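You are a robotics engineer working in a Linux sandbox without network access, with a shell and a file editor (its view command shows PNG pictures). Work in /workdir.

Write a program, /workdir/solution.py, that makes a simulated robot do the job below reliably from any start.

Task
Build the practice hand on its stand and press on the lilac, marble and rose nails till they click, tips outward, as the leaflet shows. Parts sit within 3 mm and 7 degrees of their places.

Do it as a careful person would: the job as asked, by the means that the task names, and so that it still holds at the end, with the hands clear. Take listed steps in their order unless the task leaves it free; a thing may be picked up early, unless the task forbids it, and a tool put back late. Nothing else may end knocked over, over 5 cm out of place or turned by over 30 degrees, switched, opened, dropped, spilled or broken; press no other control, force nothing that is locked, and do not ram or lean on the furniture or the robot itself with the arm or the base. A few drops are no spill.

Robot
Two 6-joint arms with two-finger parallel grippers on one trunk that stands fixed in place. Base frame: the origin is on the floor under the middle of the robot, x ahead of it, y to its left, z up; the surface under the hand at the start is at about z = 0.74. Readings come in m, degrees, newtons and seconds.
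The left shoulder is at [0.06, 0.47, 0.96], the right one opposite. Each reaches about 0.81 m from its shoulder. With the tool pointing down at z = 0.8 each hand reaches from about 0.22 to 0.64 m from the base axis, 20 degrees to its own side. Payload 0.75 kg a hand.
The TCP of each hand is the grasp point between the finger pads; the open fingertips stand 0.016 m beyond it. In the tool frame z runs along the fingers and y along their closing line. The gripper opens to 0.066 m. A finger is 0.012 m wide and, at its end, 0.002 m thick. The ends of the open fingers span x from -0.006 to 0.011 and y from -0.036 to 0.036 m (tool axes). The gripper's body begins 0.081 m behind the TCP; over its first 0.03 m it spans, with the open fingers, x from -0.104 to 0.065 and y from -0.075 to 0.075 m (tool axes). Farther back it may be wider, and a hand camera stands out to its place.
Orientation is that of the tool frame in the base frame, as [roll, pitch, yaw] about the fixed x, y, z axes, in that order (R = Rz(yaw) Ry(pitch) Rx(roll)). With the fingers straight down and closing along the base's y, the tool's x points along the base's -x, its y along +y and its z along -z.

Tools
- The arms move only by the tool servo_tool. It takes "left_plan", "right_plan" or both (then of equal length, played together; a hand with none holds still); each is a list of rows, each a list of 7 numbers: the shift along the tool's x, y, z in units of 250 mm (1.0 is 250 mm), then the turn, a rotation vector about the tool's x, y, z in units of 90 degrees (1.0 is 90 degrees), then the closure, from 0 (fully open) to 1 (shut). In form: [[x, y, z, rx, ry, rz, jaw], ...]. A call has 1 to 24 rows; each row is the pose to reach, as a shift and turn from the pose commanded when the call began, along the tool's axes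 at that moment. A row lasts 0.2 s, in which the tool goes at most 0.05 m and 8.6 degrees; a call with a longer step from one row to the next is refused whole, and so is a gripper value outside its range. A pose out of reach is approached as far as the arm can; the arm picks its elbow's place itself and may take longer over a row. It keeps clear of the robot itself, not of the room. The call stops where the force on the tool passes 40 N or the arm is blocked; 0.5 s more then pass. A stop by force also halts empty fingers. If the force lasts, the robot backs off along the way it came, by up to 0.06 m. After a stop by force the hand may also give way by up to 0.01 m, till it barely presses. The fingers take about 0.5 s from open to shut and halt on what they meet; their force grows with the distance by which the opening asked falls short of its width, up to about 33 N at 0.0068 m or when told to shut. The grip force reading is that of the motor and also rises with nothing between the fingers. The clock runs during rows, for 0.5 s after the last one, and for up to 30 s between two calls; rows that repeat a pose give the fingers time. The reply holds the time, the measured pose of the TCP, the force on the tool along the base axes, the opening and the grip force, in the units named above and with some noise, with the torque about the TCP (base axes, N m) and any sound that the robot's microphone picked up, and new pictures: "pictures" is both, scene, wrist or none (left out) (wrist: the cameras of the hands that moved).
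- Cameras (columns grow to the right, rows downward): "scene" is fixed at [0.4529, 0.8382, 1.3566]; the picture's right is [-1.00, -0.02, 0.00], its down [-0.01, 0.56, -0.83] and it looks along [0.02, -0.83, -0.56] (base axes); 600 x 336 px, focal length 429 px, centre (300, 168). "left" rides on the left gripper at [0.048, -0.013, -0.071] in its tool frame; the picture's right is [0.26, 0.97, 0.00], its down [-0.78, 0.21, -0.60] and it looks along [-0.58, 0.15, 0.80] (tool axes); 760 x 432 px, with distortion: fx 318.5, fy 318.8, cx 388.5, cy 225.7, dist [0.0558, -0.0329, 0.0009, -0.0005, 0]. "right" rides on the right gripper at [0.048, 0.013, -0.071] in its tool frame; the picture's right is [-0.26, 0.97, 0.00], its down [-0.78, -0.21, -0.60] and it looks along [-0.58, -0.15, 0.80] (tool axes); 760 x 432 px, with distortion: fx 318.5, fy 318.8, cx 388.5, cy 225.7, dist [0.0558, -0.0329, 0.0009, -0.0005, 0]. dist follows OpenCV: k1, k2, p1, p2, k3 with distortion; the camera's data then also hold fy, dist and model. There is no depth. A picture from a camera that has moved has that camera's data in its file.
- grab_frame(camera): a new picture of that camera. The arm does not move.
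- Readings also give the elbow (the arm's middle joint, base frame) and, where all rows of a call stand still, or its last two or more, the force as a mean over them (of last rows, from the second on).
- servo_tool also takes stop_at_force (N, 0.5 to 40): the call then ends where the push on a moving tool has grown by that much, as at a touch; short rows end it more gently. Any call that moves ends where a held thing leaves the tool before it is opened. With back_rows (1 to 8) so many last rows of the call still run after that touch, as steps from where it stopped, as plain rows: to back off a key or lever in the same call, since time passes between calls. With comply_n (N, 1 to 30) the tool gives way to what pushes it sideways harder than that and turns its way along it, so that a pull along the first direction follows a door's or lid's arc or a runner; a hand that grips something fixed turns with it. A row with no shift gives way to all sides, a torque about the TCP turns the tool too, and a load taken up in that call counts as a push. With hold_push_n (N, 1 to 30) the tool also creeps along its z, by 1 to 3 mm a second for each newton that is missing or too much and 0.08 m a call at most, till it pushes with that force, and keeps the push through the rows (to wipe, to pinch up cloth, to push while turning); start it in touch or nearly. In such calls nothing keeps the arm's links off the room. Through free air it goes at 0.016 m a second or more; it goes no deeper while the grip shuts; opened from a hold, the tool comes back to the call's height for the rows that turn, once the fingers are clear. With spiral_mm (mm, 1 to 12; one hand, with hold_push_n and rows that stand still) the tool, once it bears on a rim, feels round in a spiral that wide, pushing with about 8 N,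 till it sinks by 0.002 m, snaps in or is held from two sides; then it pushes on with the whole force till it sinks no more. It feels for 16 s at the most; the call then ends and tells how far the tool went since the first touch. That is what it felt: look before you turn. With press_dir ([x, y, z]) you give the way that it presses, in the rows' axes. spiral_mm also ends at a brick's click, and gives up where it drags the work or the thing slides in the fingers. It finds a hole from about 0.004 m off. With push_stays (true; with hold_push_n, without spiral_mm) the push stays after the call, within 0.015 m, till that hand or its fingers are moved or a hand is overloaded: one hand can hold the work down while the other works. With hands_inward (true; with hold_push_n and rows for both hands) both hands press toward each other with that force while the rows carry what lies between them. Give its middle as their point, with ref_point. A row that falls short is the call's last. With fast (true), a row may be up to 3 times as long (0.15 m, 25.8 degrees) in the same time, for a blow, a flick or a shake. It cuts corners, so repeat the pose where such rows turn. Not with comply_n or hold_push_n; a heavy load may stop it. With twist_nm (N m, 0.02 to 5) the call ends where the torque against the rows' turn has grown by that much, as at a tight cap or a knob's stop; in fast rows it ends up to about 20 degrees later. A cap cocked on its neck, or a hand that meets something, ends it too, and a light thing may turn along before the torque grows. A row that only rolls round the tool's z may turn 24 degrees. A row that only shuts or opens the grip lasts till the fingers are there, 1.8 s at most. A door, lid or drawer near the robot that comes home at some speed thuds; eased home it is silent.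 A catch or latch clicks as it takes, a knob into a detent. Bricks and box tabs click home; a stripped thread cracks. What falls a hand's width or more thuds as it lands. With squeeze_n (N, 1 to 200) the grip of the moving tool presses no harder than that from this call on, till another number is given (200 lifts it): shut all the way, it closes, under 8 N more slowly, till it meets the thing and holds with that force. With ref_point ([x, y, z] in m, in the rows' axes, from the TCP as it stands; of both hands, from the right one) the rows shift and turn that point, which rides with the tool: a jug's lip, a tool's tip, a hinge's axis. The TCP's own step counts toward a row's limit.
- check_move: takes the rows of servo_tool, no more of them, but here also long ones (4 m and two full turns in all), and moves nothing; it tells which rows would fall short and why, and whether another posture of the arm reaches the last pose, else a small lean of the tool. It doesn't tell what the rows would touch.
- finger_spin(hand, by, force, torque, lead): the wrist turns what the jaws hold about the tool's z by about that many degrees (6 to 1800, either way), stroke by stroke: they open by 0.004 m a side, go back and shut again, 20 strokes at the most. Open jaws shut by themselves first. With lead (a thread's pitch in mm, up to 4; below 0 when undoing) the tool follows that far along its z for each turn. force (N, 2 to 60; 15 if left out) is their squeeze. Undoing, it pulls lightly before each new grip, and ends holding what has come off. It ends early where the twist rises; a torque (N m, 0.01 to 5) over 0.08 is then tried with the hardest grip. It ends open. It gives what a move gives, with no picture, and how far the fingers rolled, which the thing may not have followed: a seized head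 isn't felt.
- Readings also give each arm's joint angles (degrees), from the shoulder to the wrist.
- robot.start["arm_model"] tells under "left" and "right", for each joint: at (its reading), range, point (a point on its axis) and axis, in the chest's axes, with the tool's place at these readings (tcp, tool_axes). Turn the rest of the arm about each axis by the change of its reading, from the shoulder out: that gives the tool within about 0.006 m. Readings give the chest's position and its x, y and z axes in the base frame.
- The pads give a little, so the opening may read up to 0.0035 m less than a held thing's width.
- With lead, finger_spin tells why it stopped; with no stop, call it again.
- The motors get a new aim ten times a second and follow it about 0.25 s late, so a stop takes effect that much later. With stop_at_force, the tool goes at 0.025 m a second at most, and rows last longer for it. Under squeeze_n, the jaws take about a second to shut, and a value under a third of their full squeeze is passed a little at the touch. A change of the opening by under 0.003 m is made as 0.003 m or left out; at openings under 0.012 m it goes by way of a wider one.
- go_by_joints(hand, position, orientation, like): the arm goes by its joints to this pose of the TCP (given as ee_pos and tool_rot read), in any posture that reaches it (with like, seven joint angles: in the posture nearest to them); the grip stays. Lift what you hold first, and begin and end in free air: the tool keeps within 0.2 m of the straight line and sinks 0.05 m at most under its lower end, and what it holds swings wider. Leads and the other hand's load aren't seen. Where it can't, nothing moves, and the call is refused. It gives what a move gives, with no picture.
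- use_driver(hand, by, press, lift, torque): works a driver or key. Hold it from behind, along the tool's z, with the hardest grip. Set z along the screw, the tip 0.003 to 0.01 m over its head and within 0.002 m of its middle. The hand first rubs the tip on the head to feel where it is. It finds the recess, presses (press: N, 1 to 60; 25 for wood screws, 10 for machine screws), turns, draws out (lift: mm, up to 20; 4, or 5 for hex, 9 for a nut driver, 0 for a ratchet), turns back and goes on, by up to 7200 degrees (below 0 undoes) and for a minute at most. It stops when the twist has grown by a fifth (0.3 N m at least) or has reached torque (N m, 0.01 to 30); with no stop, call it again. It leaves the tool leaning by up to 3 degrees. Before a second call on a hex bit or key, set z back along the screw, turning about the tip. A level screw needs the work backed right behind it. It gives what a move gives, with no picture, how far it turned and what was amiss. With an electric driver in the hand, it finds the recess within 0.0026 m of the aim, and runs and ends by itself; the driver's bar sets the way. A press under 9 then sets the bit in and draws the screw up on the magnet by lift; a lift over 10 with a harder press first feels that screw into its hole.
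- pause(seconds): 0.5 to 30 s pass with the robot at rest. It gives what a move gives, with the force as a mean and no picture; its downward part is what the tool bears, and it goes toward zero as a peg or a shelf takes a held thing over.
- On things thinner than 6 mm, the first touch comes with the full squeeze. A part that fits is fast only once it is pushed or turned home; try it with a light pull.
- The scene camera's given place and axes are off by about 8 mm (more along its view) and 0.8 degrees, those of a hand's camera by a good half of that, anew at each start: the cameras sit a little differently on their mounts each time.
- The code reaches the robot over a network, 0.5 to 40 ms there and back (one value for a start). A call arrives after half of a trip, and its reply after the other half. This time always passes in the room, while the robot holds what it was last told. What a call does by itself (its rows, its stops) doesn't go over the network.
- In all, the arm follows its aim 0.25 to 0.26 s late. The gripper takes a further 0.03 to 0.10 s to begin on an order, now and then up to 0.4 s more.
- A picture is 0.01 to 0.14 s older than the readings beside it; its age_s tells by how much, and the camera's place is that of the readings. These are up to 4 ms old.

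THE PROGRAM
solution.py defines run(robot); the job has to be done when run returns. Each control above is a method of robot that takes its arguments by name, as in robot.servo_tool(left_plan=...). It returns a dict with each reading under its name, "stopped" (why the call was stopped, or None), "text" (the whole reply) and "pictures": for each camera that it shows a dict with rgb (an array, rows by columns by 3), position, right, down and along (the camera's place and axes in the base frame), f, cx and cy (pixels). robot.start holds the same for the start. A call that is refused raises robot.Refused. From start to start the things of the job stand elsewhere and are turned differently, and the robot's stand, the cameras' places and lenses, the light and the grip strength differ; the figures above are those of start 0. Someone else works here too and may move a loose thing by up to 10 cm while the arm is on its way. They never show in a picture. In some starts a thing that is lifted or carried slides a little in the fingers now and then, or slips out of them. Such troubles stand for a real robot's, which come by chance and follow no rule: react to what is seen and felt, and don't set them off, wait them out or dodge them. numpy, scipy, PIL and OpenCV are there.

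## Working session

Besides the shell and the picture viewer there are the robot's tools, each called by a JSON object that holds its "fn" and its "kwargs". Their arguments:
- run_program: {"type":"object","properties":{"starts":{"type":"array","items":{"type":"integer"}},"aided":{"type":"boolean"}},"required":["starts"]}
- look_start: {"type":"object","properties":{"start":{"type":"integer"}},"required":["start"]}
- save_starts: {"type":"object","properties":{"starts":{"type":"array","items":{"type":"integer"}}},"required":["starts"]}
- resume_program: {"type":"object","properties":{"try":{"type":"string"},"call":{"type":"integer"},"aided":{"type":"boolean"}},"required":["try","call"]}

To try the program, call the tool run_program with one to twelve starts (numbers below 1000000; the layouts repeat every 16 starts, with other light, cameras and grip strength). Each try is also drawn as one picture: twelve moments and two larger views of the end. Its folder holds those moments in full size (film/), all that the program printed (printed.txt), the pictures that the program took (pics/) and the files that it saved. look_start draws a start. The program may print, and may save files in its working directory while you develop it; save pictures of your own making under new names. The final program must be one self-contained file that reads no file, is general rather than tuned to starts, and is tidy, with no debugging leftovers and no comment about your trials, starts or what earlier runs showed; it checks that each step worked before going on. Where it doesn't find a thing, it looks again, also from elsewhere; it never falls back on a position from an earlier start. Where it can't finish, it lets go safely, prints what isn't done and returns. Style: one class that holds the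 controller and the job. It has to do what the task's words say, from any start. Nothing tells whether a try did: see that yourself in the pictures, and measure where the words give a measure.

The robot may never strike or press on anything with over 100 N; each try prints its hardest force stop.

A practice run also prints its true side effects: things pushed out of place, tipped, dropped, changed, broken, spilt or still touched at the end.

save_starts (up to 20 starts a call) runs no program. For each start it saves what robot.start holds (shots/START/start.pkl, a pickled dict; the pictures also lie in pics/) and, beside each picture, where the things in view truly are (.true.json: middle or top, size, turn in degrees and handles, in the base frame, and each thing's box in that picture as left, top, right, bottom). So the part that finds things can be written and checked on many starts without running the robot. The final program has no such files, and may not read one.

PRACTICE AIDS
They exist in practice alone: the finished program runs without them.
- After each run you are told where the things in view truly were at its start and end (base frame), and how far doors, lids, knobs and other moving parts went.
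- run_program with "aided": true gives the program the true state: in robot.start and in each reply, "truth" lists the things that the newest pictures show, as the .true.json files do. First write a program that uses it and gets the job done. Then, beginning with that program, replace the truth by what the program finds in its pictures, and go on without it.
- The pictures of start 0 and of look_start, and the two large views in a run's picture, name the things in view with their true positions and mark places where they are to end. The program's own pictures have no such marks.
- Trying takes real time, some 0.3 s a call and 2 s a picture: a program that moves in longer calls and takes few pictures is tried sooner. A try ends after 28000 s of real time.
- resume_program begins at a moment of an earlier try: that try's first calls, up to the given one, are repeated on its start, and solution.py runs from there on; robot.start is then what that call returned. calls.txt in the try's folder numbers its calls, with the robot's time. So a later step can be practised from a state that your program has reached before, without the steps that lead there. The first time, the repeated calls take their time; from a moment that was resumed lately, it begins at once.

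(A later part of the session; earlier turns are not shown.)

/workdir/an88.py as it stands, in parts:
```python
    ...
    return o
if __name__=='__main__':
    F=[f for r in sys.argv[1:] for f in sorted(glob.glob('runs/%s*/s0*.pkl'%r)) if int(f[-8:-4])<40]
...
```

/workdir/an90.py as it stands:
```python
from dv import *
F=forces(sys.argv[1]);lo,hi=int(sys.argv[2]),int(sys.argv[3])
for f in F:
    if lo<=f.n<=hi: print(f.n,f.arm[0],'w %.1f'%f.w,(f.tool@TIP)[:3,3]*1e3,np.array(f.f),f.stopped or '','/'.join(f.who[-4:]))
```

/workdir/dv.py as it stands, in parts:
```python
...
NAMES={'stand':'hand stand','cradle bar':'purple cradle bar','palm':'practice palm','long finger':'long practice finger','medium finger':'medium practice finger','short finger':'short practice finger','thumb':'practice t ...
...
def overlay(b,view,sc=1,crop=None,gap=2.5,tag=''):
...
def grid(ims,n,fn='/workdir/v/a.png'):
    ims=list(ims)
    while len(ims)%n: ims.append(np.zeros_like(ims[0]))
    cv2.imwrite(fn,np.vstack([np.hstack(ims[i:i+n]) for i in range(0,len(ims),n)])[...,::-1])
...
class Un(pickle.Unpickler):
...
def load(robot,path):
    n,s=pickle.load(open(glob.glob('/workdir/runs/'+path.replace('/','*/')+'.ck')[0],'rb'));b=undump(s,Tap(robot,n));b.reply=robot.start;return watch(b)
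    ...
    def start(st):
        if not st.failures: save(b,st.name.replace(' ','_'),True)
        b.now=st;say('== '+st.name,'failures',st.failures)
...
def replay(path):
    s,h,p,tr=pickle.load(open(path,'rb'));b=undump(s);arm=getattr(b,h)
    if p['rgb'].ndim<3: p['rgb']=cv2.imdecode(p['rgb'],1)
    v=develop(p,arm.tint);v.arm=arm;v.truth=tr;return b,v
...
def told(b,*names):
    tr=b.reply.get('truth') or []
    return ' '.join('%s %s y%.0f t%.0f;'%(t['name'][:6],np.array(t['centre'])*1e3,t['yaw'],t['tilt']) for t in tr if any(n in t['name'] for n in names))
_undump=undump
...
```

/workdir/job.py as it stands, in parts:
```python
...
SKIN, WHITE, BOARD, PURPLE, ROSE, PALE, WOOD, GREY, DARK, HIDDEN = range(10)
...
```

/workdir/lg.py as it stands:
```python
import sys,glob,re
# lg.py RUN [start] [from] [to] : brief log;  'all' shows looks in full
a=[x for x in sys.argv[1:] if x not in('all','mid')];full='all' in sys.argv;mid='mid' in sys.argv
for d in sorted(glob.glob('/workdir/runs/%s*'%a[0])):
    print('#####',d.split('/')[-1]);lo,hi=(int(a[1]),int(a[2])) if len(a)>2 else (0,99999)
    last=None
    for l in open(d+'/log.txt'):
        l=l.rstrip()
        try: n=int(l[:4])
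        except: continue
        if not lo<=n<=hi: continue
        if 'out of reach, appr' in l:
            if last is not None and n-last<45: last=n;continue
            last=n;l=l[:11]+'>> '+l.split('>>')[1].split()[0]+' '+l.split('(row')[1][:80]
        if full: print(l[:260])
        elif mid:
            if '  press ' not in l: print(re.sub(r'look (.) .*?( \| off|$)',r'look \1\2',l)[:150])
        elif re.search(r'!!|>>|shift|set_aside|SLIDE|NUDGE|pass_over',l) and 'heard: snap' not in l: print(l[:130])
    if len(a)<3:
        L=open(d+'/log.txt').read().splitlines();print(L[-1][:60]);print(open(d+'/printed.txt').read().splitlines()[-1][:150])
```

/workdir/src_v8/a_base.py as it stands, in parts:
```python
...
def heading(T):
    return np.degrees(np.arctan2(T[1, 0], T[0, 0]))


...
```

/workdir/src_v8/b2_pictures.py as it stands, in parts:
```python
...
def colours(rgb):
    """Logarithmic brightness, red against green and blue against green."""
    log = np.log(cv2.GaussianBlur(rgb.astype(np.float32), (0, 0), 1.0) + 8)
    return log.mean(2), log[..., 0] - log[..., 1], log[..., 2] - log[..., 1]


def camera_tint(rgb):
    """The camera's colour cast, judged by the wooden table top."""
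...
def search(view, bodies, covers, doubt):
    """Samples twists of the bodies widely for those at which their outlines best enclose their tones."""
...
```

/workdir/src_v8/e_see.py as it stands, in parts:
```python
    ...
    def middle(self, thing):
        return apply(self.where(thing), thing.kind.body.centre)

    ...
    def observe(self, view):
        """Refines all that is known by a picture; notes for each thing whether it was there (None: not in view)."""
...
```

View /workdir/v/a.png

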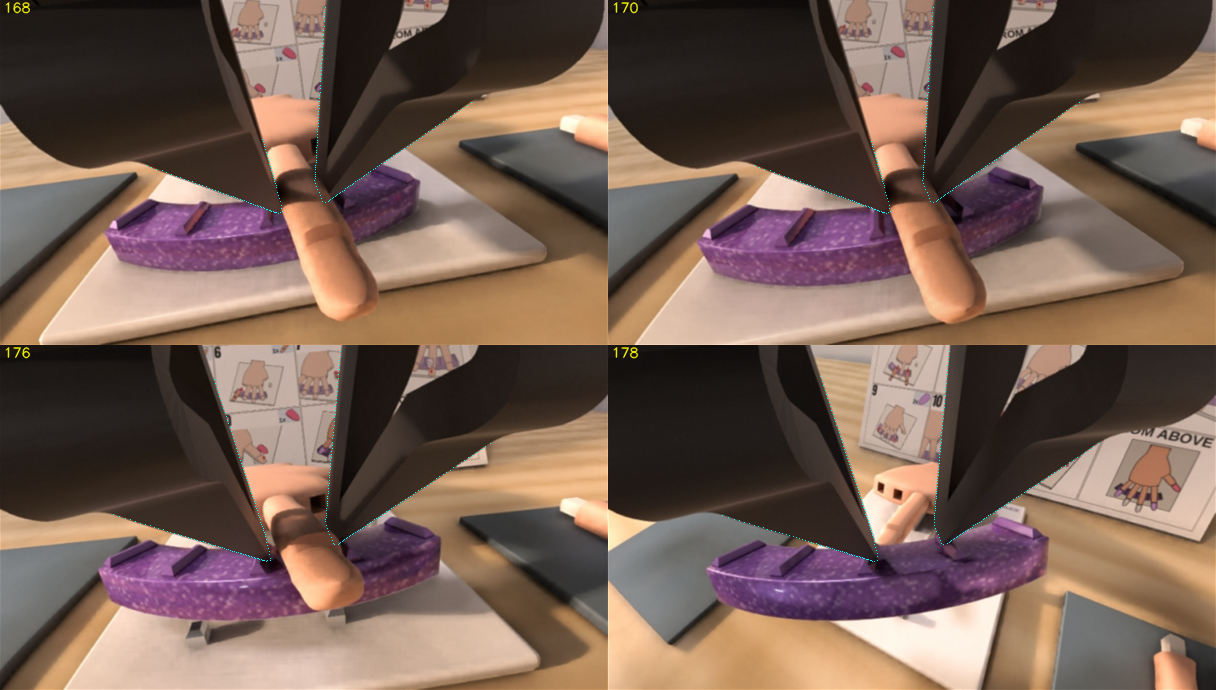

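```bash
cd /workdir && python3 - <<'E'
import sys;sys.path.insert(0,'/workdir')
from dv import *
ims=[]
for n in (119,123,132,182):
    b,v=replay('/workdir/runs/067_start96/s%04d.pkl'%n);print(n,v.arm.name,v.arm.tint)
    ims+= [np.clip(v.rgb,0,255).astype(np.uint8)[::-1,::-1], np.dstack([v.maps[SKIN],v.maps[WOOD],v.maps[WHITE]]).__mul__(255).astype(np.uint8)[::-1,::-1]]
ims=[cv2.resize(i,None,fx=.7,fy=.7,interpolation=cv2.INTER_AREA) for i in ims];grid(ims,2)
E
head -1 runs/067_start96/log.txt | cut -c1-400
```

```text
119 right (0.0, 0.0)
123 right (0.0, 0.0)
132 left [-0.030510365962982178, -0.006644383072853088]
182 left [-0.030510365962982178, -0.006644383072853088]
  43  182s edge 0.209 stand -2,5,-0|2|t0/0  cradle -6,2,0|2|t5/0  palm -7,6,0|1|t1/0  long finger LOST  medium finger LOST  medium finger LOST  short finger LOST  thumb LOST  marble 100,6,1|3|t0/0  marble 72,3,1|-1|t0/0  lilac  -1,-39,-1|1|t1/0  lilac nail LOST  rose nail LOST
```

View /workdir/v/a.png

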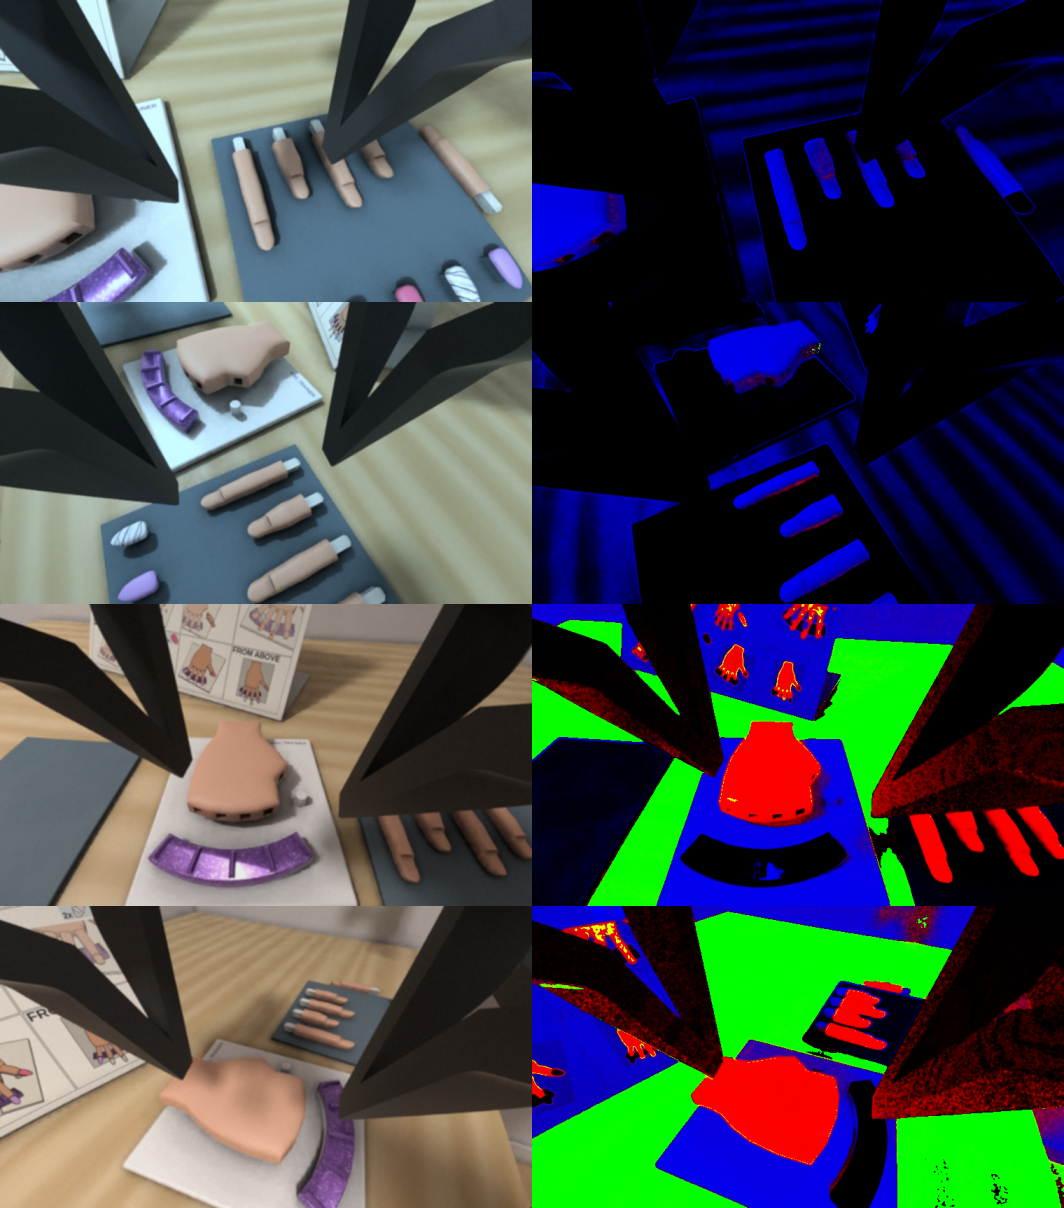

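{"fn": "save_starts", "kwargs": {"starts": [96,2001,2002,2003,2004,2005,2006,2007,2008,2009,2010,2011,2012,2013,2014,2015,2016,2017,2018,2019]}}

```text
shots/96: start.pkl, pics/000_scene.true.json, pics/000_right.true.json, pics/000_left.true.json
shots/2001: start.pkl, pics/000_scene.true.json, pics/000_right.true.json, pics/000_left.true.json
shots/2002: start.pkl, pics/000_scene.true.json, pics/000_right.true.json, pics/000_left.true.json
shots/2003: start.pkl, pics/000_scene.true.json, pics/000_right.true.json, pics/000_left.true.json
shots/2004: start.pkl, pics/000_scene.true.json, pics/000_right.true.json, pics/000_left.true.json
shots/2005: start.pkl, pics/000_scene.true.json, pics/000_right.true.json, pics/000_left.true.json
shots/2006: start.pkl, pics/000_scene.true.json, pics/000_right.true.json, pics/000_left.true.json
shots/2007: start.pkl, pics/000_scene.true.json, pics/000_right.true.json, pics/000_left.true.json
shots/2008: start.pkl, pics/000_scene.true.json, pics/000_right.true.json, pics/000_left.true.json
shots/2009: start.pkl, pics/000_scene.true.json, pics/000_right.true.json, pics/000_left.true.json
shots/2010: start.pkl, pics/000_scene.true.json, pics/000_right.true.json, pics/000_left.true.json
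shots/2011: start.pkl, pics/000_scene.true.json, pics/000_right.true.json, pics/000_left.true.json
shots/2012: start.pkl, pics/000_scene.true.json, pics/000_right.true.json, pics/000_left.true.json
shots/2013: start.pkl, pics/000_scene.true.json, pics/000_right.true.json, pics/000_left.true.json
shots/2014: start.pkl, pics/000_scene.true.json, pics/000_right.true.json, pics/000_left.true.json
shots/2015: start.pkl, pics/000_scene.true.json, pics/000_right.true.json, pics/000_left.true.json
shots/2016: start.pkl, pics/000_scene.true.json, pics/000_right.true.json, pics/000_left.true.json
shots/2017: start.pkl, pics/000_scene.true.json, pics/000_right.true.json, pics/000_left.true.json
shots/2018: start.pkl, pics/000_scene.true.json, pics/000_right.true.json, pics/000_left.true.json
shots/2019: start.pkl, pics/000_scene.true.json, pics/000_right.true.json, pics/000_left.true.json
```

```bash
cd /workdir; python3 lg.py 067_start97 0 330 all | grep -v "  press " | cut -c1-170 | head -90
```

```text
##### 067_start97
  29  159s edge 0.272 stand 5,-5,-0|0|t0/0  cradle 6,-5,1|-0|t4/5  palm 7,-5,0|0|t1/0  long f 0,-3,2|2|t2/0  medium 4,-5,0|-0|t0/0  medium 3,-5,0|-0|t0/0  short  4,-5,0|-
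  29  159s == cradle bar failures 0
  29  161s shift [0. 0. 0.]
  29  162s grasp cradle bar left cost 0 lean 4 at [341.4 294.2 745.2]
  31  167s   look l stan:0.86/1.5 crad:0.79/1.0 palm:0.80/0.7 long:0.83/0.4 thum:0.79/0.4
  33  171s   look l stan:0.88/0.2 crad:0.77/0.7 palm:0.64/0.4
  39  177s   width 23.099999999999998 [-0.6  0.1 -0.6  0.   0.2  0. ]
  39  177s present
  41  183s   look l palm:0.81/0.1 crad:0.75/0.6
  42  186s    >> stopped in row 6 (left hand): the held thing left the tool; the commanded pose is now the measured one
  42  186s   !! in present the cradle bar slipped out
  42  186s recover
  43  187s review
  46  192s   look l stan:0.84/1.1 palm:0.85/0.5 long:0.81/1.1 medi:0.72/0.6 shor:0.73/0.5 thum:0.82/0.9
  46  192s == cradle bar failures 1
  46  196s shift [0. 0. 0.]
  48  203s   look l stan:0.87/0.1 crad:0.83/1.0 palm:0.83/1.0
  48  206s grasp cradle bar left cost 0 lean 3 at [303.9 243.2 744.9]
  50  211s   look l stan:0.85/1.4 crad:0.71/1.0 palm:0.84/0.3
  52  214s   look l stan:0.88/0.2 crad:0.72/0.7 palm:0.76/0.1
  59  221s   width 23.099999999999998 [-0.2 -0.  -0.4 -0.   0.2  0. ]
  59  221s present
  61  225s   look l crad:0.82/0.4
  64  237s   look l stan:0.57/0.2 crad:0.79/0.4  | off [ 3.8 -0.2 29.6 -0.   0.7  0.2]
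  66  243s   look l stan:0.68/0.2 crad:0.82/0.4  | off [-0.   0.1 13.5 -0.1 -0.3  0.1]
  74  260s   aligned  | off [-0.4  0.4 13.5  0.   0.1 -0.3]
  78  268s   aligned  | off [-0.8 -0.  13.3 -0.1  0.3 -0.3]
  80  273s   look l stan:0.67/0.2 crad:0.80/0.4  | off [ 3.1  2.7 13.2  0.3 -0.8 -0.4]
  83  280s   look l stan:0.68/0.2 crad:0.81/0.4  | off [ 3.   2.3 13.2  0.1 -0.7  0. ]
  86  287s   aligned  | off [ 0.5 -0.1 13.2 -0.5  0.1  0.5]
  91  297s   aligned  | off [-0.1 -0.5 13.3 -0.3  0.3  0.3]
  93  303s   look l stan:0.66/0.2 crad:0.80/0.4  | off [ 3.7  2.8 13.1  0.5 -0.6  0.2]
  96  311s   look l stan:0.67/0.2 crad:0.80/0.4  | off [ 2.2  1.6 13.   0.2 -0.6  0.1]
  99  317s   aligned  | off [-0.  -0.6 13.  -0.4  0.1 -0.6]
 105  329s   aligned  | off [ 0.6 -0.2 12.8  0.   0.1 -0.4]
 108  337s   look l stan:0.68/0.2 crad:0.81/0.4  | off [ 3.1  2.2 13.1  0.5 -0.7 -0.2]
 111  344s   look l stan:0.65/0.2 crad:0.81/0.4  | off [ 3.5  2.3 13.   0.5 -0.5 -0.2]
 119  361s   aligned  | off [-0.6 -0.2 13.  -0.5  0.4  0. ]
 121  366s   aligned  | off [-0.3  0.3 12.7  0.1 -0.  -0.1]
 123  373s   look l stan:0.66/0.2 crad:0.81/0.4  | off [ 1.4  1.8 12.9  0.3 -0.5  0.1]
 126  381s   look l stan:0.66/0.2 crad:0.81/0.4  | off [ 1.4  1.9 13.   0.3 -0.4  0.1]
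 128  386s   !! in slide_in the cradle bar did not go in
 128  386s recover
 130  390s review
 133  400s   look l stan:0.79/0.6 palm:0.86/0.5 marb:0.88/1.0 lila:0.88/0.9 crad:0.87/0.4
 133  400s == cradle bar failures 2
 133  400s present
 135  405s   look l stan:0.83/0.6 palm:0.85/0.5 marb:0.88/1.0 lila:0.88/1.0 rose:0.87/0.7 crad:0.87/0.4
 138  418s   look l stan:0.58/0.2 crad:0.80/0.4  | off [ 2.2 -1.7 29.6 -0.1  0.7  0.1]
 140  425s   look l stan:0.67/0.2 crad:0.81/0.4  | off [ 2.1  0.1 13.2  0.  -0.2 -0.1]
 145  437s   aligned  | off [-0.4  0.2 13.4 -0.3 -0.   0. ]
 150  447s   aligned  | off [-0.7  0.6 13.3  0.1 -0.1  0.2]
 152  454s   look l stan:0.66/0.2 crad:0.81/0.4  | off [ 2.4  3.3 13.3  0.8 -0.3 -0.3]
 155  461s   look l stan:0.65/0.2 crad:0.81/0.4  | off [ 1.2  1.9 13.1  0.2 -0.4 -0. ]
 167  483s   !! in align the left hand does not get to its place
 167  483s recover
 168  485s set_aside
 168  488s put_down [354.3  59.5 744.1]
 175  510s let_go
 183  525s   look l stan:0.79/1.0 crad:0.52/1.0 palm:0.65/0.2 long:0.75/0.7 medi:0.79/0.6 shor:0.73/0.4 thum:0.81/1.1
 183  525s review
 185  529s   look l stan:0.83/1.1 crad:0.84/0.3 palm:0.86/0.4 long:0.84/1.1 medi:0.71/0.6 shor:0.75/0.5 thum:0.82/1.0
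 185  529s == cradle bar failures 3
 185  531s shift [0. 0. 0.]
 185  533s grasp cradle bar left cost 0 lean 1 at [349.1  61.3 743.1]
 187  539s   look l stan:0.85/0.8 crad:0.76/1.0 medi:0.63/0.9 medi:0.72/0.4 shor:0.68/0.9 thum:0.74/0.6 marb:0.88/1.0 marb:0.87/1.0 lila:0.82/1.0 lila:0.87/1.0 rose:0.87/
 189  544s   look l stan:0.72/0.3 crad:0.76/0.6 medi:0.65/0.2 thum:0.55/0.4 marb:0.87/1.0 lila:0.86/1.0
 197  552s   width 23.4 [ 0.3  0.  -0.6  0.   0.1  0. ]
 197  552s present
 199  556s   look l stan:0.68/0.2 marb:0.87/1.0 lila:0.85/0.5 crad:0.86/0.4
 202  574s   look l stan:0.57/0.2 crad:0.79/0.4  | off [ 0.6 -0.6 29.1  0.1  0.2  0.3]
 204  583s   look l stan:0.68/0.2 crad:0.81/0.4  | off [-0.2 -0.2 13.5  0.1  0.1  0.2]
 214  602s   aligned  | off [ 0.   0.3 13.3 -0.1  0.3 -0.3]
 218  610s   aligned  | off [ 0.5  0.6 13.2 -0.2  0.2 -0. ]
 220  617s   look l stan:0.67/0.2 crad:0.81/0.4  | off [ 1.8  2.  13.1 -0.2 -0.4 -0. ]
 223  624s   look l stan:0.66/0.2 crad:0.82/0.4  | off [ 1.6  1.7 13.1 -0.3 -0.3 -0. ]
 225  628s   aligned  | off [-0.3 -0.5 13.3 -0.9  0.3 -0. ]
 229  635s   aligned  | off [-0.2  0.4 13.3 -0.1  0.1 -0.1]
 231  641s   look l stan:0.68/0.2 crad:0.79/0.4  | off [ 1.4  1.6 13.3  0.1 -0.4 -0.1]
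 234  649s   look l stan:0.67/0.2 crad:0.79/0.4  | off [ 1.4  1.5 13.3 -0.2 -0.4 -0.1]
 248  675s   aligned  | off [ 0.5 -0.5 12.7  0.   0.2  0.3]
 253  684s   aligned  | off [-0.4  0.3 11.5  0.2 -0.   0.4]
 255  690s   look l stan:0.66/0.1 crad:0.79/0.4  | off [-2.6  1.1 11.4  0.  -0.8 -1.2]
 258  699s   look l stan:0.66/0.2 crad:0.80/0.4  | off [-2.2  0.  11.8 -0.4  0.1  0.3]
 261  705s   aligned  | off [-1.6  0.2 11.7 -0.3  0.  -0.6]
 266  715s   aligned  | off [-1.8  0.1 11.5 -0.1  0.2 -0.4]
 268  725s   look l stan:0.66/0.1 crad:0.81/0.4  | off [-2.2  0.8 11.2 -0.2 -0.3 -0.6]
 271  734s   look l stan:0.66/0.2 crad:0.78/0.4  | off [-2.   0.1 11.4 -0.3  0.   0.5]
 273  738s   !! in slide_in the cradle bar did not go in
```

```bash
cd /workdir && python3 - <<'E'
import sys;sys.path.insert(0,'/workdir')
from dv import *
ims=[]
for n in (46,64,66,80):
    b,v=replay('/workdir/runs/067_start97/s%04d.pkl'%n);b.observe(v)
    print(n,' '.join('%s %s y%.0f t%.0f;'%(t['name'][:6],np.array(t['centre'])*1e3,t['yaw'],t['tilt']) for t in v.truth if any(k in t['name'] for k in ('cradle','stand'))),'| bel',b.middle(b.stand)*1e3,heading(b.stand.T),b.middle(b.things[1])*1e3 if b.things[1].T is not None else '')
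    ims.append(overlay(b,v,0.9))
grid(ims,2)
E
python3 an90.py 067_start97 64 82
```

```text
46 hand s [483.  49. 759.] y-92 t0; purple [295. 244. 750.] y-47 t180; | bel [487.6  44.7 758.8] -91.90601584527174 
64 hand s [483.  49. 759.] y-92 t0; purple [416.  59. 785.] y88 t177; | bel [488.   46.2 758.8] -92.22348115536407 [421.2  55.3 788.6]
66 hand s [483.  49. 759.] y-92 t0; purple [417.  63. 769.] y88 t178; | bel [488.   46.1 758.8] -92.224567230476 [421.7  58.8 772.4]
80 hand s [483.  49. 759.] y-92 t0; purple [419.  60. 768.] y87 t178; | bel [488.3  46.2 758.8] -92.23701930335378 [424.4  55.6 772.1]
64 l w 23.1 [415.2  56.1 783.7] [ 3.5 -3.8  0.1]  present/watch/look/snap
65 l w 23.1 [415.2  59.2 768.2] [-0.6  0.3 -0.7]  slide_in/present/move/drive
66 l w 23.1 [415.2  59.2 768.2] [-0.9 -0.9 -1.1]  present/watch/look/snap
67 l w 23.1 [416.8  58.2 768. ] [-1.   1.7  1.3]  enter/align/settle/drive
68 l w 23.1 [416.7  58.3 768. ] [ 3.  -2.8  4.3]  enter/align/settle/drive
69 l w 23.1 [416.8  58.2 768.1] [-3.3  3.   3.3]  enter/align/settle/drive
70 l w 23.1 [416.9  58.2 768.1] [-5.3  5.6  6.8]  enter/align/settle/drive
71 l w 23.1 [417.1  58.1 768. ] [-5.3  5.7 10.4]  enter/align/settle/drive
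72 l w 23.1 [417.   58.1 768.1] [-5.3  5.6  5.3]  enter/align/settle/relax
73 l w 23.1 [415.6  59.9 767.9] [-0.1 -0.3  5.1]  enter/align/settle/drive
74 l w 23.1 [415.6  59.7 768. ] [-6.3  6.9  5.4]  enter/align/settle/drive
75 l w 23.1 [416.4  58.8 767.7] [-1.1  1.7 16.5]  slide_in/enter/move/drive
76 l w 23.1 [416.3  58.7 767.7] [-4.8  5.6  7.2]  enter/align/settle/relax
77 l w 23.1 [416.4  58.6 767.7] [-1.1  2.1  6.6]  enter/align/settle/drive
78 l w 23.1 [415.2  60.1 767.7] [-5.1  5.7  5.1]  enter/align/settle/drive
79 l w 23.1 [418.   56.1 767.5] [-1.5  2.8 20.7]  slide_in/enter/move/drive
80 l w 23.1 [418.   56.1 767.5] [-1.1  1.8 18.9]  enter/watch/look/snap
81 l w 23.1 [418.1  55.9 767.5] [0.4 1.3 8.9]  enter/move/drive/relax
82 l w 23.1 [417.7  56.1 767.4] [-1.8  1.8  8.4]  slide_in/enter/move/drive
```

View /workdir/v/a.png

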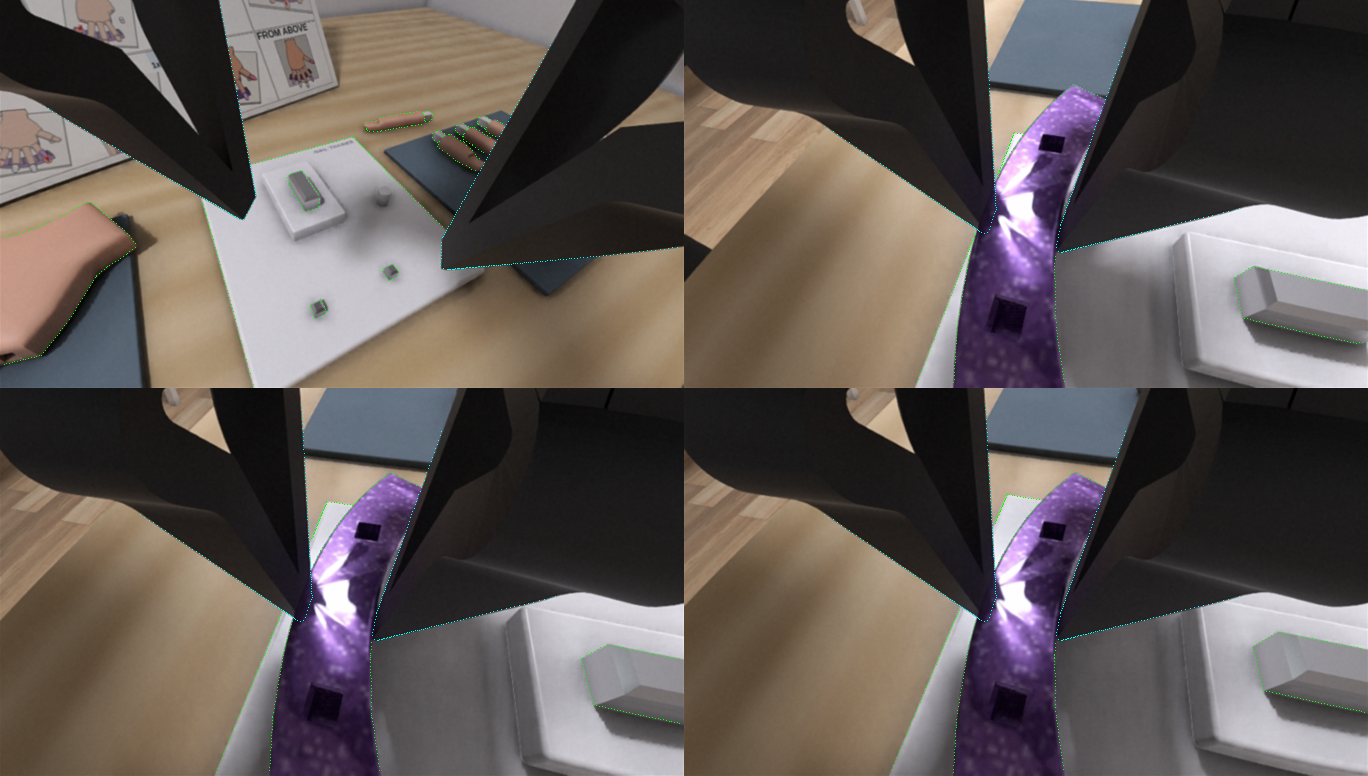

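```bash
cd /workdir && python3 an90.py 067_start97 39 43; cat > an91.py <<'E'
from dv import *
for f in sorted(glob.glob('runs/0[4-9]*/log.txt')):
    L=open(f).read().splitlines();d=os.path.dirname(f)
    for l in L:
        m=re.search(r'!! in (\w+) the (.*) slipped out',l)
        if not m or 'nail' in m[2]: continue
        n=int(l[:4]);S=sorted(int(s[-8:-4]) for s in glob.glob(d+'/s[0-9]*.pkl'));o=''
        for k in [s for s in S if s>n][:5]:
            tr=pickle.load(open(d+'/s%04d.pkl'%k,'rb'))[3]
            x=[t for t in tr or [] if t['name']==NAMES[m[2]]]
            if x: o=' '.join('%s t%.0f'%(np.array(t['centre'])*1e3,t['tilt']) for t in x);break
        print(d[5:],n,m[1],m[2],o)
E
python3 an91.py; cat > an92.py <<'E'
from dv import *
rows=[]
for f in sorted(glob.glob('shots/*/start.pkl')):
    s=pickle.load(open(f,'rb'))
    for c in('left','right'):
        rgb=s['pictures'][c]['rgb'];light,u,v=colours(rgb)
        ok=(light>4.3)&(rgb.max(2)<245)&(u-v>0.12)&(u+v<0.15)
        H,ue,ve=np.histogram2d(u[ok],v[ok],bins=(60,60),range=((-.1,.5),(-.55,.05)));H=cv2.GaussianBlur(H,(0,0),2);i,j=np.unravel_index(H.argmax(),H.shape)
        rows.append((f.split('/')[1],c,ue[i]+.005-.19,ve[j]+.005+.235,*camera_tint(rgb),ok.mean(),np.median(light[ok])))
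R=np.array([r[2:] for r in rows]);np.set_printoptions(precision=3)
print(len(R),R.mean(0),R.std(0));print(np.percentile(R,[0,2,10,50,90,98,100],axis=0))
for r in rows:
    if max(abs(r[2]),abs(r[3]))>.075 or max(abs(r[2]-r[4]),abs(r[3]-r[5]))>.025: print(r[:2],np.array(r[2:]))
E
python3 an92.py
```

```text
39 l w 23.1 [336.4 289.7 749.2] [ 0.1 -0.4  0.7]  install/fetch/grasp/set_jaws
40 l w 23.1 [336.4 290.5 763.8] [ 0.7 -0.4 -0.8]  present/rise/move/drive
41 l w 23.1 [336.4 290.4 763.8] [ 0.7 -0.6 -0.7]  slide_in/present/look/snap
42 l w 0.0 [355.3 235.3 775.7] [0.  0.1 1. ] stopped in row 6 (left hand): the held thing left the tool; the commanded pose is now the measured one slide_in/present/travel/drive
43 l w 0.0 [354.  236.4 803.3] [ 1.8 -0.4 -1.3]  recover/rise/move/drive
041_start51 43 present cradle bar [343. 137. 757.] t6
041_start58 79 present palm [467. 123. 778.] t21
053_start64 42 present cradle bar [331. 234. 756.] t0
053_start68 106 put_down palm [585. 281. 758.] t0
053_start70 107 present palm [488. 227. 758.] t0
066_start81 43 present cradle bar [335. 256. 754.] t6
067_start97 42 present cradle bar [295. 244. 750.] t180
136 [-0.033  0.007 -0.024 -0.     0.438  5.057] [0.037 0.052 0.029 0.039 0.098 0.096]
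[[-0.215 -0.11  -0.08  -0.08   0.184  4.74 ]
 [-0.108 -0.09  -0.08  -0.079  0.226  4.861]
 [-0.075 -0.055 -0.061 -0.06   0.322  4.926]
 [-0.025  0.01  -0.025  0.002  0.436  5.064]
 [ 0.005  0.06   0.013  0.045  0.558  5.176]
 [ 0.028  0.143  0.037  0.073  0.632  5.215]
 [ 0.045  0.19   0.05   0.08   0.672  5.243]]
('1000', 'left') [-0.115  0.14   0.     0.     0.252  5.153]
('1001', 'left') [-0.075  0.08  -0.068  0.064  0.371  5.095]
('1006', 'right') [-0.085  0.01  -0.076  0.002  0.508  4.947]
('1008', 'left') [-0.005 -0.08  -0.007 -0.078  0.418  5.066]
('1008', 'right') [ 0.045 -0.11   0.05  -0.08   0.632  4.982]
('1011', 'right') [-0.095  0.19   0.021 -0.023  0.558  5.122]
('1012', 'left') [-0.075  0.01  -0.07   0.006  0.468  4.981]
('1014', 'left') [-0.095  0.14   0.007 -0.046  0.39   5.243]
('11', 'left') [-0.065  0.1   -0.052  0.08   0.448  5.165]
('11', 'right') [-0.085  0.09  -0.075  0.072  0.398  4.994]
('2004', 'left') [ 0.015 -0.09   0.014 -0.078  0.538  5.038]
('2004', 'right') [ 0.035 -0.08   0.037 -0.078  0.598  4.874]
('2005', 'left') [-0.045  0.09  -0.043  0.079  0.306  5.074]
('2009', 'left') [-0.105  0.05  -0.08   0.033  0.365  5.128]
('2011', 'right') [-0.005 -0.1   -0.005 -0.08   0.598  4.868]
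('2012', 'left') [-0.105  0.12  -0.073  0.074  0.448  5.004]
('2014', 'right') [ 0.015 -0.08   0.015 -0.076  0.642  5.061]
('2019', 'left') [-0.065  0.15   0.037 -0.038  0.556  5.171]
('48', 'right') [ 0.025 -0.09   0.012 -0.068  0.553  4.998]
('50', 'right') [-0.085  0.15   0.023 -0.074  0.672  4.933]
('53', 'left') [-0.085  0.03  -0.08   0.026  0.397  5.077]
('53', 'right') [-0.085  0.01  -0.08   0.01   0.472  4.985]
('55', 'left') [-0.075  0.05  -0.07   0.045  0.378  5.164]
('56', 'left') [-0.075  0.09  -0.064  0.07   0.39   5.134]
('57', 'left') [-0.155  0.1   -0.08   0.046  0.418  5.06 ]
('57', 'right') [-0.085  0.04  -0.08   0.038  0.377  4.859]
('58', 'left') [-0.075 -0.02  -0.074 -0.014  0.26   5.175]
('59', 'left') [ 0.045 -0.08   0.044 -0.066  0.545  5.075]
('59', 'right') [ 0.005 -0.09   0.006 -0.08   0.602  5.027]
('96', 'right') [-0.215  0.06   0.     0.     0.199  4.97 ]
```

```bash
cd /workdir && cat > an93.py <<'E'
from dv import *
def tint2(rgb):
    light,u,v=colours(rgb)
    lit=(light>4.3)&(rgb.max(2)<245)
    wood=lit&(v<np.percentile(v[lit],8)+0.09)
    return [np.median(u[wood])-.19,np.median(v[wood])+.235],wood
if __name__=='__main__':
  rows=[];ims=[]
  for f in sorted(glob.glob('shots/*/start.pkl')):
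    s=pickle.load(open(f,'rb'))
    for c in('left','right'):
        rgb=s['pictures'][c]['rgb'];t,w=tint2(rgb);r=(f.split('/')[1],c,*t,*camera_tint(rgb),w.mean());rows.append(r)
        if max(abs(r[2]-r[4]),abs(r[3]-r[5]))>.025:
            np.set_printoptions(precision=3);print(r[:2],np.array(r[2:]));im=rgb.copy();im[w&(np.indices(w.shape).sum(0)%12==0)]=(255,0,0);im=cv2.resize(im,None,fx=.4,fy=.4,interpolation=cv2.INTER_AREA);cv2.putText(im,r[0]+c,(3,12),0,.45,(255,255,0),1);ims.append(im)
  R=np.array([r[2:] for r in rows]);print(np.percentile(R,[0,2,10,50,90,98,100],axis=0),np.median(R[:,:2]-R[:,2:4],0));grid(ims,4)
E
python3 an93.py
```

```text
('1000', 'left') [-0.113  0.143  0.     0.     0.299]
('1008', 'right') [ 0.054 -0.118  0.05  -0.08   0.439]
('1015', 'right') [ 0.047 -0.086  0.024 -0.043  0.261]
('2012', 'left') [-0.1    0.116 -0.073  0.074  0.412]
('48', 'left') [ 0.029 -0.066  0.009 -0.037  0.133]
('56', 'left') [-0.077  0.095 -0.064  0.07   0.348]
('57', 'left') [-0.147  0.096 -0.08   0.046  0.429]
('96', 'right') [-0.233  0.088  0.     0.     0.474]
[[-0.233 -0.118 -0.08  -0.08   0.133]
 [-0.104 -0.09  -0.08  -0.079  0.158]
 [-0.072 -0.068 -0.061 -0.06   0.256]
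 [-0.024  0.001 -0.025  0.002  0.349]
 [ 0.017  0.054  0.013  0.045  0.43 ]
 [ 0.043  0.098  0.037  0.073  0.465]
 [ 0.054  0.143  0.05   0.08   0.48 ]] [ 0.001 -0.001]
```

View /workdir/v/a.png

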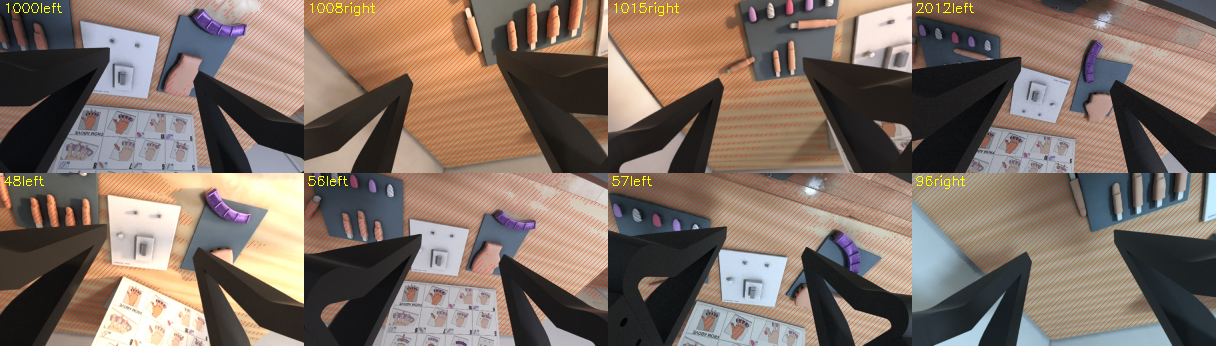

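```bash
cd /workdir && cat > an94.py <<'E'
from an93 import *
rows=[]
for f in sorted(glob.glob('shots/*/start.pkl')):
    s=pickle.load(open(f,'rb'))
    for c in('left','right'):
        rgb=s['pictures'][c]['rgb'];t,w=tint2(rgb);light,u,v=colours(rgb);u=u-t[0];v=v-t[1]
        tr=json.load(open(os.path.dirname(f)+'/pics/000_%s.true.json'%c))['things'];o=[]
        for name,sel in(('hand stand',lambda u,v,l:(v>-.13)&(l>4.6)),('practice palm',lambda u,v,l:(u+v>0.05)&(u>.15)&(v<0)&(l>4.3)),('finger board',lambda u,v,l:(v-u>.03)&(u<.05)&(l>3.9)&(l<4.9))):
            x=[k for k in tr if k['name']==name];r=[np.nan]*3
            if x:
                l,tp,rr,b=[int(max(k,0)) for k in x[0]['box']];S=np.s_[tp:b,l:rr];m=sel(u[S],v[S],light[S])&(rgb[S].max(2)<245)
                if m.sum()>600: r=[np.median(a[S][m]) for a in(u,v,light)]
            o+=r
        rows.append((f.split('/')[1]+c[0],*t,*o))
np.set_printoptions(precision=3)
R=np.array([r[1:] for r in rows]);print(np.nanpercentile(R,[0,5,50,95,100],axis=0));print(np.sum(~np.isnan(R),0))
for k in(2,3,5,6,8,9):
    m=~np.isnan(R[:,k]);A=np.c_[R[m,:2],np.ones(m.sum())];c=np.linalg.lstsq(A,R[m,k],rcond=None)[0];print(k,c,R[m,k].std(),(R[m,k]-A@c).std())
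for r in rows:
    if max(abs(r[1]),abs(r[2]))>.085: print(r[0],np.array(r[1:]))
E
python3 - <<'E'
import json;print(json.load(open('/workdir/shots/96/pics/000_left.true.json'))['things'][0])
E
python3 an94.py
```

```text
{'name': 'hand stand', 'centre': [0.452, 0.057, 0.759], 'size': [0.18, 0.2, 0.038], 'yaw': -85.0, 'tilt': 0, 'foot_top_z': [0.74, 0.778], 'box': [280, 108, 424, 251]}Traceback (most recent call last):
  File "/workdir/an94.py", line 11, in <module>
    l,tp,rr,b=[int(max(k,0)) for k in x[0]['box']];S=np.s_[tp:b,l:rr];m=sel(u[S],v[S],light[S])&(rgb[S].max(2)<245)
                                      ~~~~^^^^^^^
KeyError: 'box'
```

```bash
cd /workdir && sed -i "s/if k\['name'\]==name\]/if k['name']==name and 'box' in k]/" an94.py && python3 an94.py
```

```text
[[-0.233 -0.118  0.008 -0.046  4.849  0.247 -0.185  4.796 -0.08   0.015  4.085]
 [-0.082 -0.082  0.039 -0.033  5.186  0.277 -0.178  4.918 -0.071  0.038  4.15 ]
 [-0.024  0.001  0.065 -0.01   5.368  0.293 -0.166  5.119 -0.055  0.068  4.37 ]
 [ 0.03   0.088  0.082  0.02   5.47   0.302 -0.146  5.217 -0.036  0.094  4.665]
 [ 0.054  0.143  0.102  0.085  5.494  0.308 -0.143  5.283 -0.018  0.116  4.788]]
[136 136 131 131 131  62  62  62 136 136 136]
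2 [-0.132  0.001  0.059] 0.01291640673576579 0.011840123283299
3 [ 0.024 -0.241 -0.006] 0.019650442954846605 0.015448796309744002
5 [0.011 0.029 0.292] 0.01036167771860261 0.01030741314480176
6 [-0.06  -0.102 -0.165] 0.008919991239787114 0.008243143576357893
8 [ 0.049  0.021 -0.053] 0.011340782649504662 0.011254238285375067
9 [-0.055 -0.131  0.065] 0.01846173834018289 0.01777885291523864
1000l [-0.113  0.143  0.073 -0.029  5.316  0.302 -0.17   5.125 -0.05   0.044  4.183]
1008r [ 0.054 -0.118  0.055  0.02   5.295    nan    nan    nan -0.031  0.036  4.763]
1015r [ 0.047 -0.086  0.03   0.058  5.251    nan    nan    nan -0.068  0.116  4.582]
11l [-0.059  0.101  0.067 -0.042  5.425  0.298 -0.18   5.018 -0.06   0.057  4.552]
11r [-0.088  0.092  0.053 -0.006  5.373    nan    nan    nan -0.076  0.098  4.616]
2004l [ 0.017 -0.091  0.066  0.006  5.327  0.301 -0.151  4.971 -0.071  0.096  4.23 ]
2005l [-0.045  0.088  0.066 -0.021  5.279  0.287 -0.156  5.144 -0.053  0.055  4.267]
2009l [-0.1    0.047  0.074 -0.024  5.387  0.305 -0.175  5.127 -0.045  0.041  4.159]
2011r [-0.004 -0.1    0.056  0.019  5.255    nan    nan    nan -0.055  0.082  4.152]
2012l [-0.1    0.116  0.066 -0.027  5.265  0.294 -0.168  5.092 -0.056  0.051  4.154]
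48r [ 0.025 -0.087  0.008  0.085  5.242    nan    nan    nan -0.056  0.091  4.37 ]
56l [-0.077  0.095  0.078 -0.046  5.342  0.297 -0.178  5.155 -0.047  0.048  4.334]
57l [-0.147  0.096  0.061 -0.015  5.397  0.291 -0.162  5.139 -0.06   0.056  4.272]
59r [ 0.009 -0.09   0.069  0.005  5.249    nan    nan    nan -0.051  0.078  4.319]
96r [-0.233  0.088  0.102 -0.045  5.063    nan    nan    nan -0.067  0.082  4.476]
```

{"fn": "save_starts", "kwargs": {"starts": [2020,2021,2022,2023,2024,2025,2026,2027,2028,2029,2030,2031,2032,2033,2034,2035,2036,2037,2038,2039]}}

```text
shots/2020: start.pkl, pics/000_scene.true.json, pics/000_right.true.json, pics/000_left.true.json
shots/2021: start.pkl, pics/000_scene.true.json, pics/000_right.true.json, pics/000_left.true.json
shots/2022: start.pkl, pics/000_scene.true.json, pics/000_right.true.json, pics/000_left.true.json
shots/2023: start.pkl, pics/000_scene.true.json, pics/000_right.true.json, pics/000_left.true.json
shots/2024: start.pkl, pics/000_scene.true.json, pics/000_right.true.json, pics/000_left.true.json
shots/2025: start.pkl, pics/000_scene.true.json, pics/000_right.true.json, pics/000_left.true.json
shots/2026: start.pkl, pics/000_scene.true.json, pics/000_right.true.json, pics/000_left.true.json
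shots/2027: start.pkl, pics/000_scene.true.json, pics/000_right.true.json, pics/000_left.true.json
shots/2028: start.pkl, pics/000_scene.true.json, pics/000_right.true.json, pics/000_left.true.json
shots/2029: start.pkl, pics/000_scene.true.json, pics/000_right.true.json, pics/000_left.true.json
shots/2030: start.pkl, pics/000_scene.true.json, pics/000_right.true.json, pics/000_left.true.json
shots/2031: start.pkl, pics/000_scene.true.json, pics/000_right.true.json, pics/000_left.true.json
shots/2032: start.pkl, pics/000_scene.true.json, pics/000_right.true.json, pics/000_left.true.json
shots/2033: start.pkl, pics/000_scene.true.json, pics/000_right.true.json, pics/000_left.true.json
shots/2034: start.pkl, pics/000_scene.true.json, pics/000_right.true.json, pics/000_left.true.json
shots/2035: start.pkl, pics/000_scene.true.json, pics/000_right.true.json, pics/000_left.true.json
shots/2036: start.pkl, pics/000_scene.true.json, pics/000_right.true.json, pics/000_left.true.json
shots/2037: start.pkl, pics/000_scene.true.json, pics/000_right.true.json, pics/000_left.true.json
shots/2038: start.pkl, pics/000_scene.true.json, pics/000_right.true.json, pics/000_left.true.json
shots/2039: start.pkl, pics/000_scene.true.json, pics/000_right.true.json, pics/000_left.true.json
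```

{"fn": "save_starts", "kwargs": {"starts": [2040,2041,2042,2043,2044,2045,2046,2047,2048,2049,2050,2051,2052,2053,2054,2055,2056,2057,2058,2059]}}

```text
shots/2040: start.pkl, pics/000_scene.true.json, pics/000_right.true.json, pics/000_left.true.json
shots/2041: start.pkl, pics/000_scene.true.json, pics/000_right.true.json, pics/000_left.true.json
shots/2042: start.pkl, pics/000_scene.true.json, pics/000_right.true.json, pics/000_left.true.json
shots/2043: start.pkl, pics/000_scene.true.json, pics/000_right.true.json, pics/000_left.true.json
shots/2044: start.pkl, pics/000_scene.true.json, pics/000_right.true.json, pics/000_left.true.json
shots/2045: start.pkl, pics/000_scene.true.json, pics/000_right.true.json, pics/000_left.true.json
shots/2046: start.pkl, pics/000_scene.true.json, pics/000_right.true.json, pics/000_left.true.json
shots/2047: start.pkl, pics/000_scene.true.json, pics/000_right.true.json, pics/000_left.true.json
shots/2048: start.pkl, pics/000_scene.true.json, pics/000_right.true.json, pics/000_left.true.json
shots/2049: start.pkl, pics/000_scene.true.json, pics/000_right.true.json, pics/000_left.true.json
shots/2050: start.pkl, pics/000_scene.true.json, pics/000_right.true.json, pics/000_left.true.json
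shots/2051: start.pkl, pics/000_scene.true.json, pics/000_right.true.json, pics/000_left.true.json
shots/2052: start.pkl, pics/000_scene.true.json, pics/000_right.true.json, pics/000_left.true.json
shots/2053: start.pkl, pics/000_scene.true.json, pics/000_right.true.json, pics/000_left.true.json
shots/2054: start.pkl, pics/000_scene.true.json, pics/000_right.true.json, pics/000_left.true.json
shots/2055: start.pkl, pics/000_scene.true.json, pics/000_right.true.json, pics/000_left.true.json
shots/2056: start.pkl, pics/000_scene.true.json, pics/000_right.true.json, pics/000_left.true.json
shots/2057: start.pkl, pics/000_scene.true.json, pics/000_right.true.json, pics/000_left.true.json
shots/2058: start.pkl, pics/000_scene.true.json, pics/000_right.true.json, pics/000_left.true.json
shots/2059: start.pkl, pics/000_scene.true.json, pics/000_right.true.json, pics/000_left.true.json
```

{"fn": "save_starts", "kwargs": {"starts": [2060,2061,2062,2063,2064,2065,2066,2067,2068,2069,2070,2071,2072,2073,2074,2075,2076,2077,2078,2079]}}

```text
shots/2060: start.pkl, pics/000_scene.true.json, pics/000_right.true.json, pics/000_left.true.json
shots/2061: start.pkl, pics/000_scene.true.json, pics/000_right.true.json, pics/000_left.true.json
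shots/2062: start.pkl, pics/000_scene.true.json, pics/000_right.true.json, pics/000_left.true.json
shots/2063: start.pkl, pics/000_scene.true.json, pics/000_right.true.json, pics/000_left.true.json
shots/2064: start.pkl, pics/000_scene.true.json, pics/000_right.true.json, pics/000_left.true.json
shots/2065: start.pkl, pics/000_scene.true.json, pics/000_right.true.json, pics/000_left.true.json
shots/2066: start.pkl, pics/000_scene.true.json, pics/000_right.true.json, pics/000_left.true.json
shots/2067: start.pkl, pics/000_scene.true.json, pics/000_right.true.json, pics/000_left.true.json
shots/2068: start.pkl, pics/000_scene.true.json, pics/000_right.true.json, pics/000_left.true.json
shots/2069: start.pkl, pics/000_scene.true.json, pics/000_right.true.json, pics/000_left.true.json
shots/2070: start.pkl, pics/000_scene.true.json, pics/000_right.true.json, pics/000_left.true.json
shots/2071: start.pkl, pics/000_scene.true.json, pics/000_right.true.json, pics/000_left.true.json
shots/2072: start.pkl, pics/000_scene.true.json, pics/000_right.true.json, pics/000_left.true.json
shots/2073: start.pkl, pics/000_scene.true.json, pics/000_right.true.json, pics/000_left.true.json
shots/2074: start.pkl, pics/000_scene.true.json, pics/000_right.true.json, pics/000_left.true.json
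shots/2075: start.pkl, pics/000_scene.true.json, pics/000_right.true.json, pics/000_left.true.json
shots/2076: start.pkl, pics/000_scene.true.json, pics/000_right.true.json, pics/000_left.true.json
shots/2077: start.pkl, pics/000_scene.true.json, pics/000_right.true.json, pics/000_left.true.json
shots/2078: start.pkl, pics/000_scene.true.json, pics/000_right.true.json, pics/000_left.true.json
shots/2079: start.pkl, pics/000_scene.true.json, pics/000_right.true.json, pics/000_left.true.json
```

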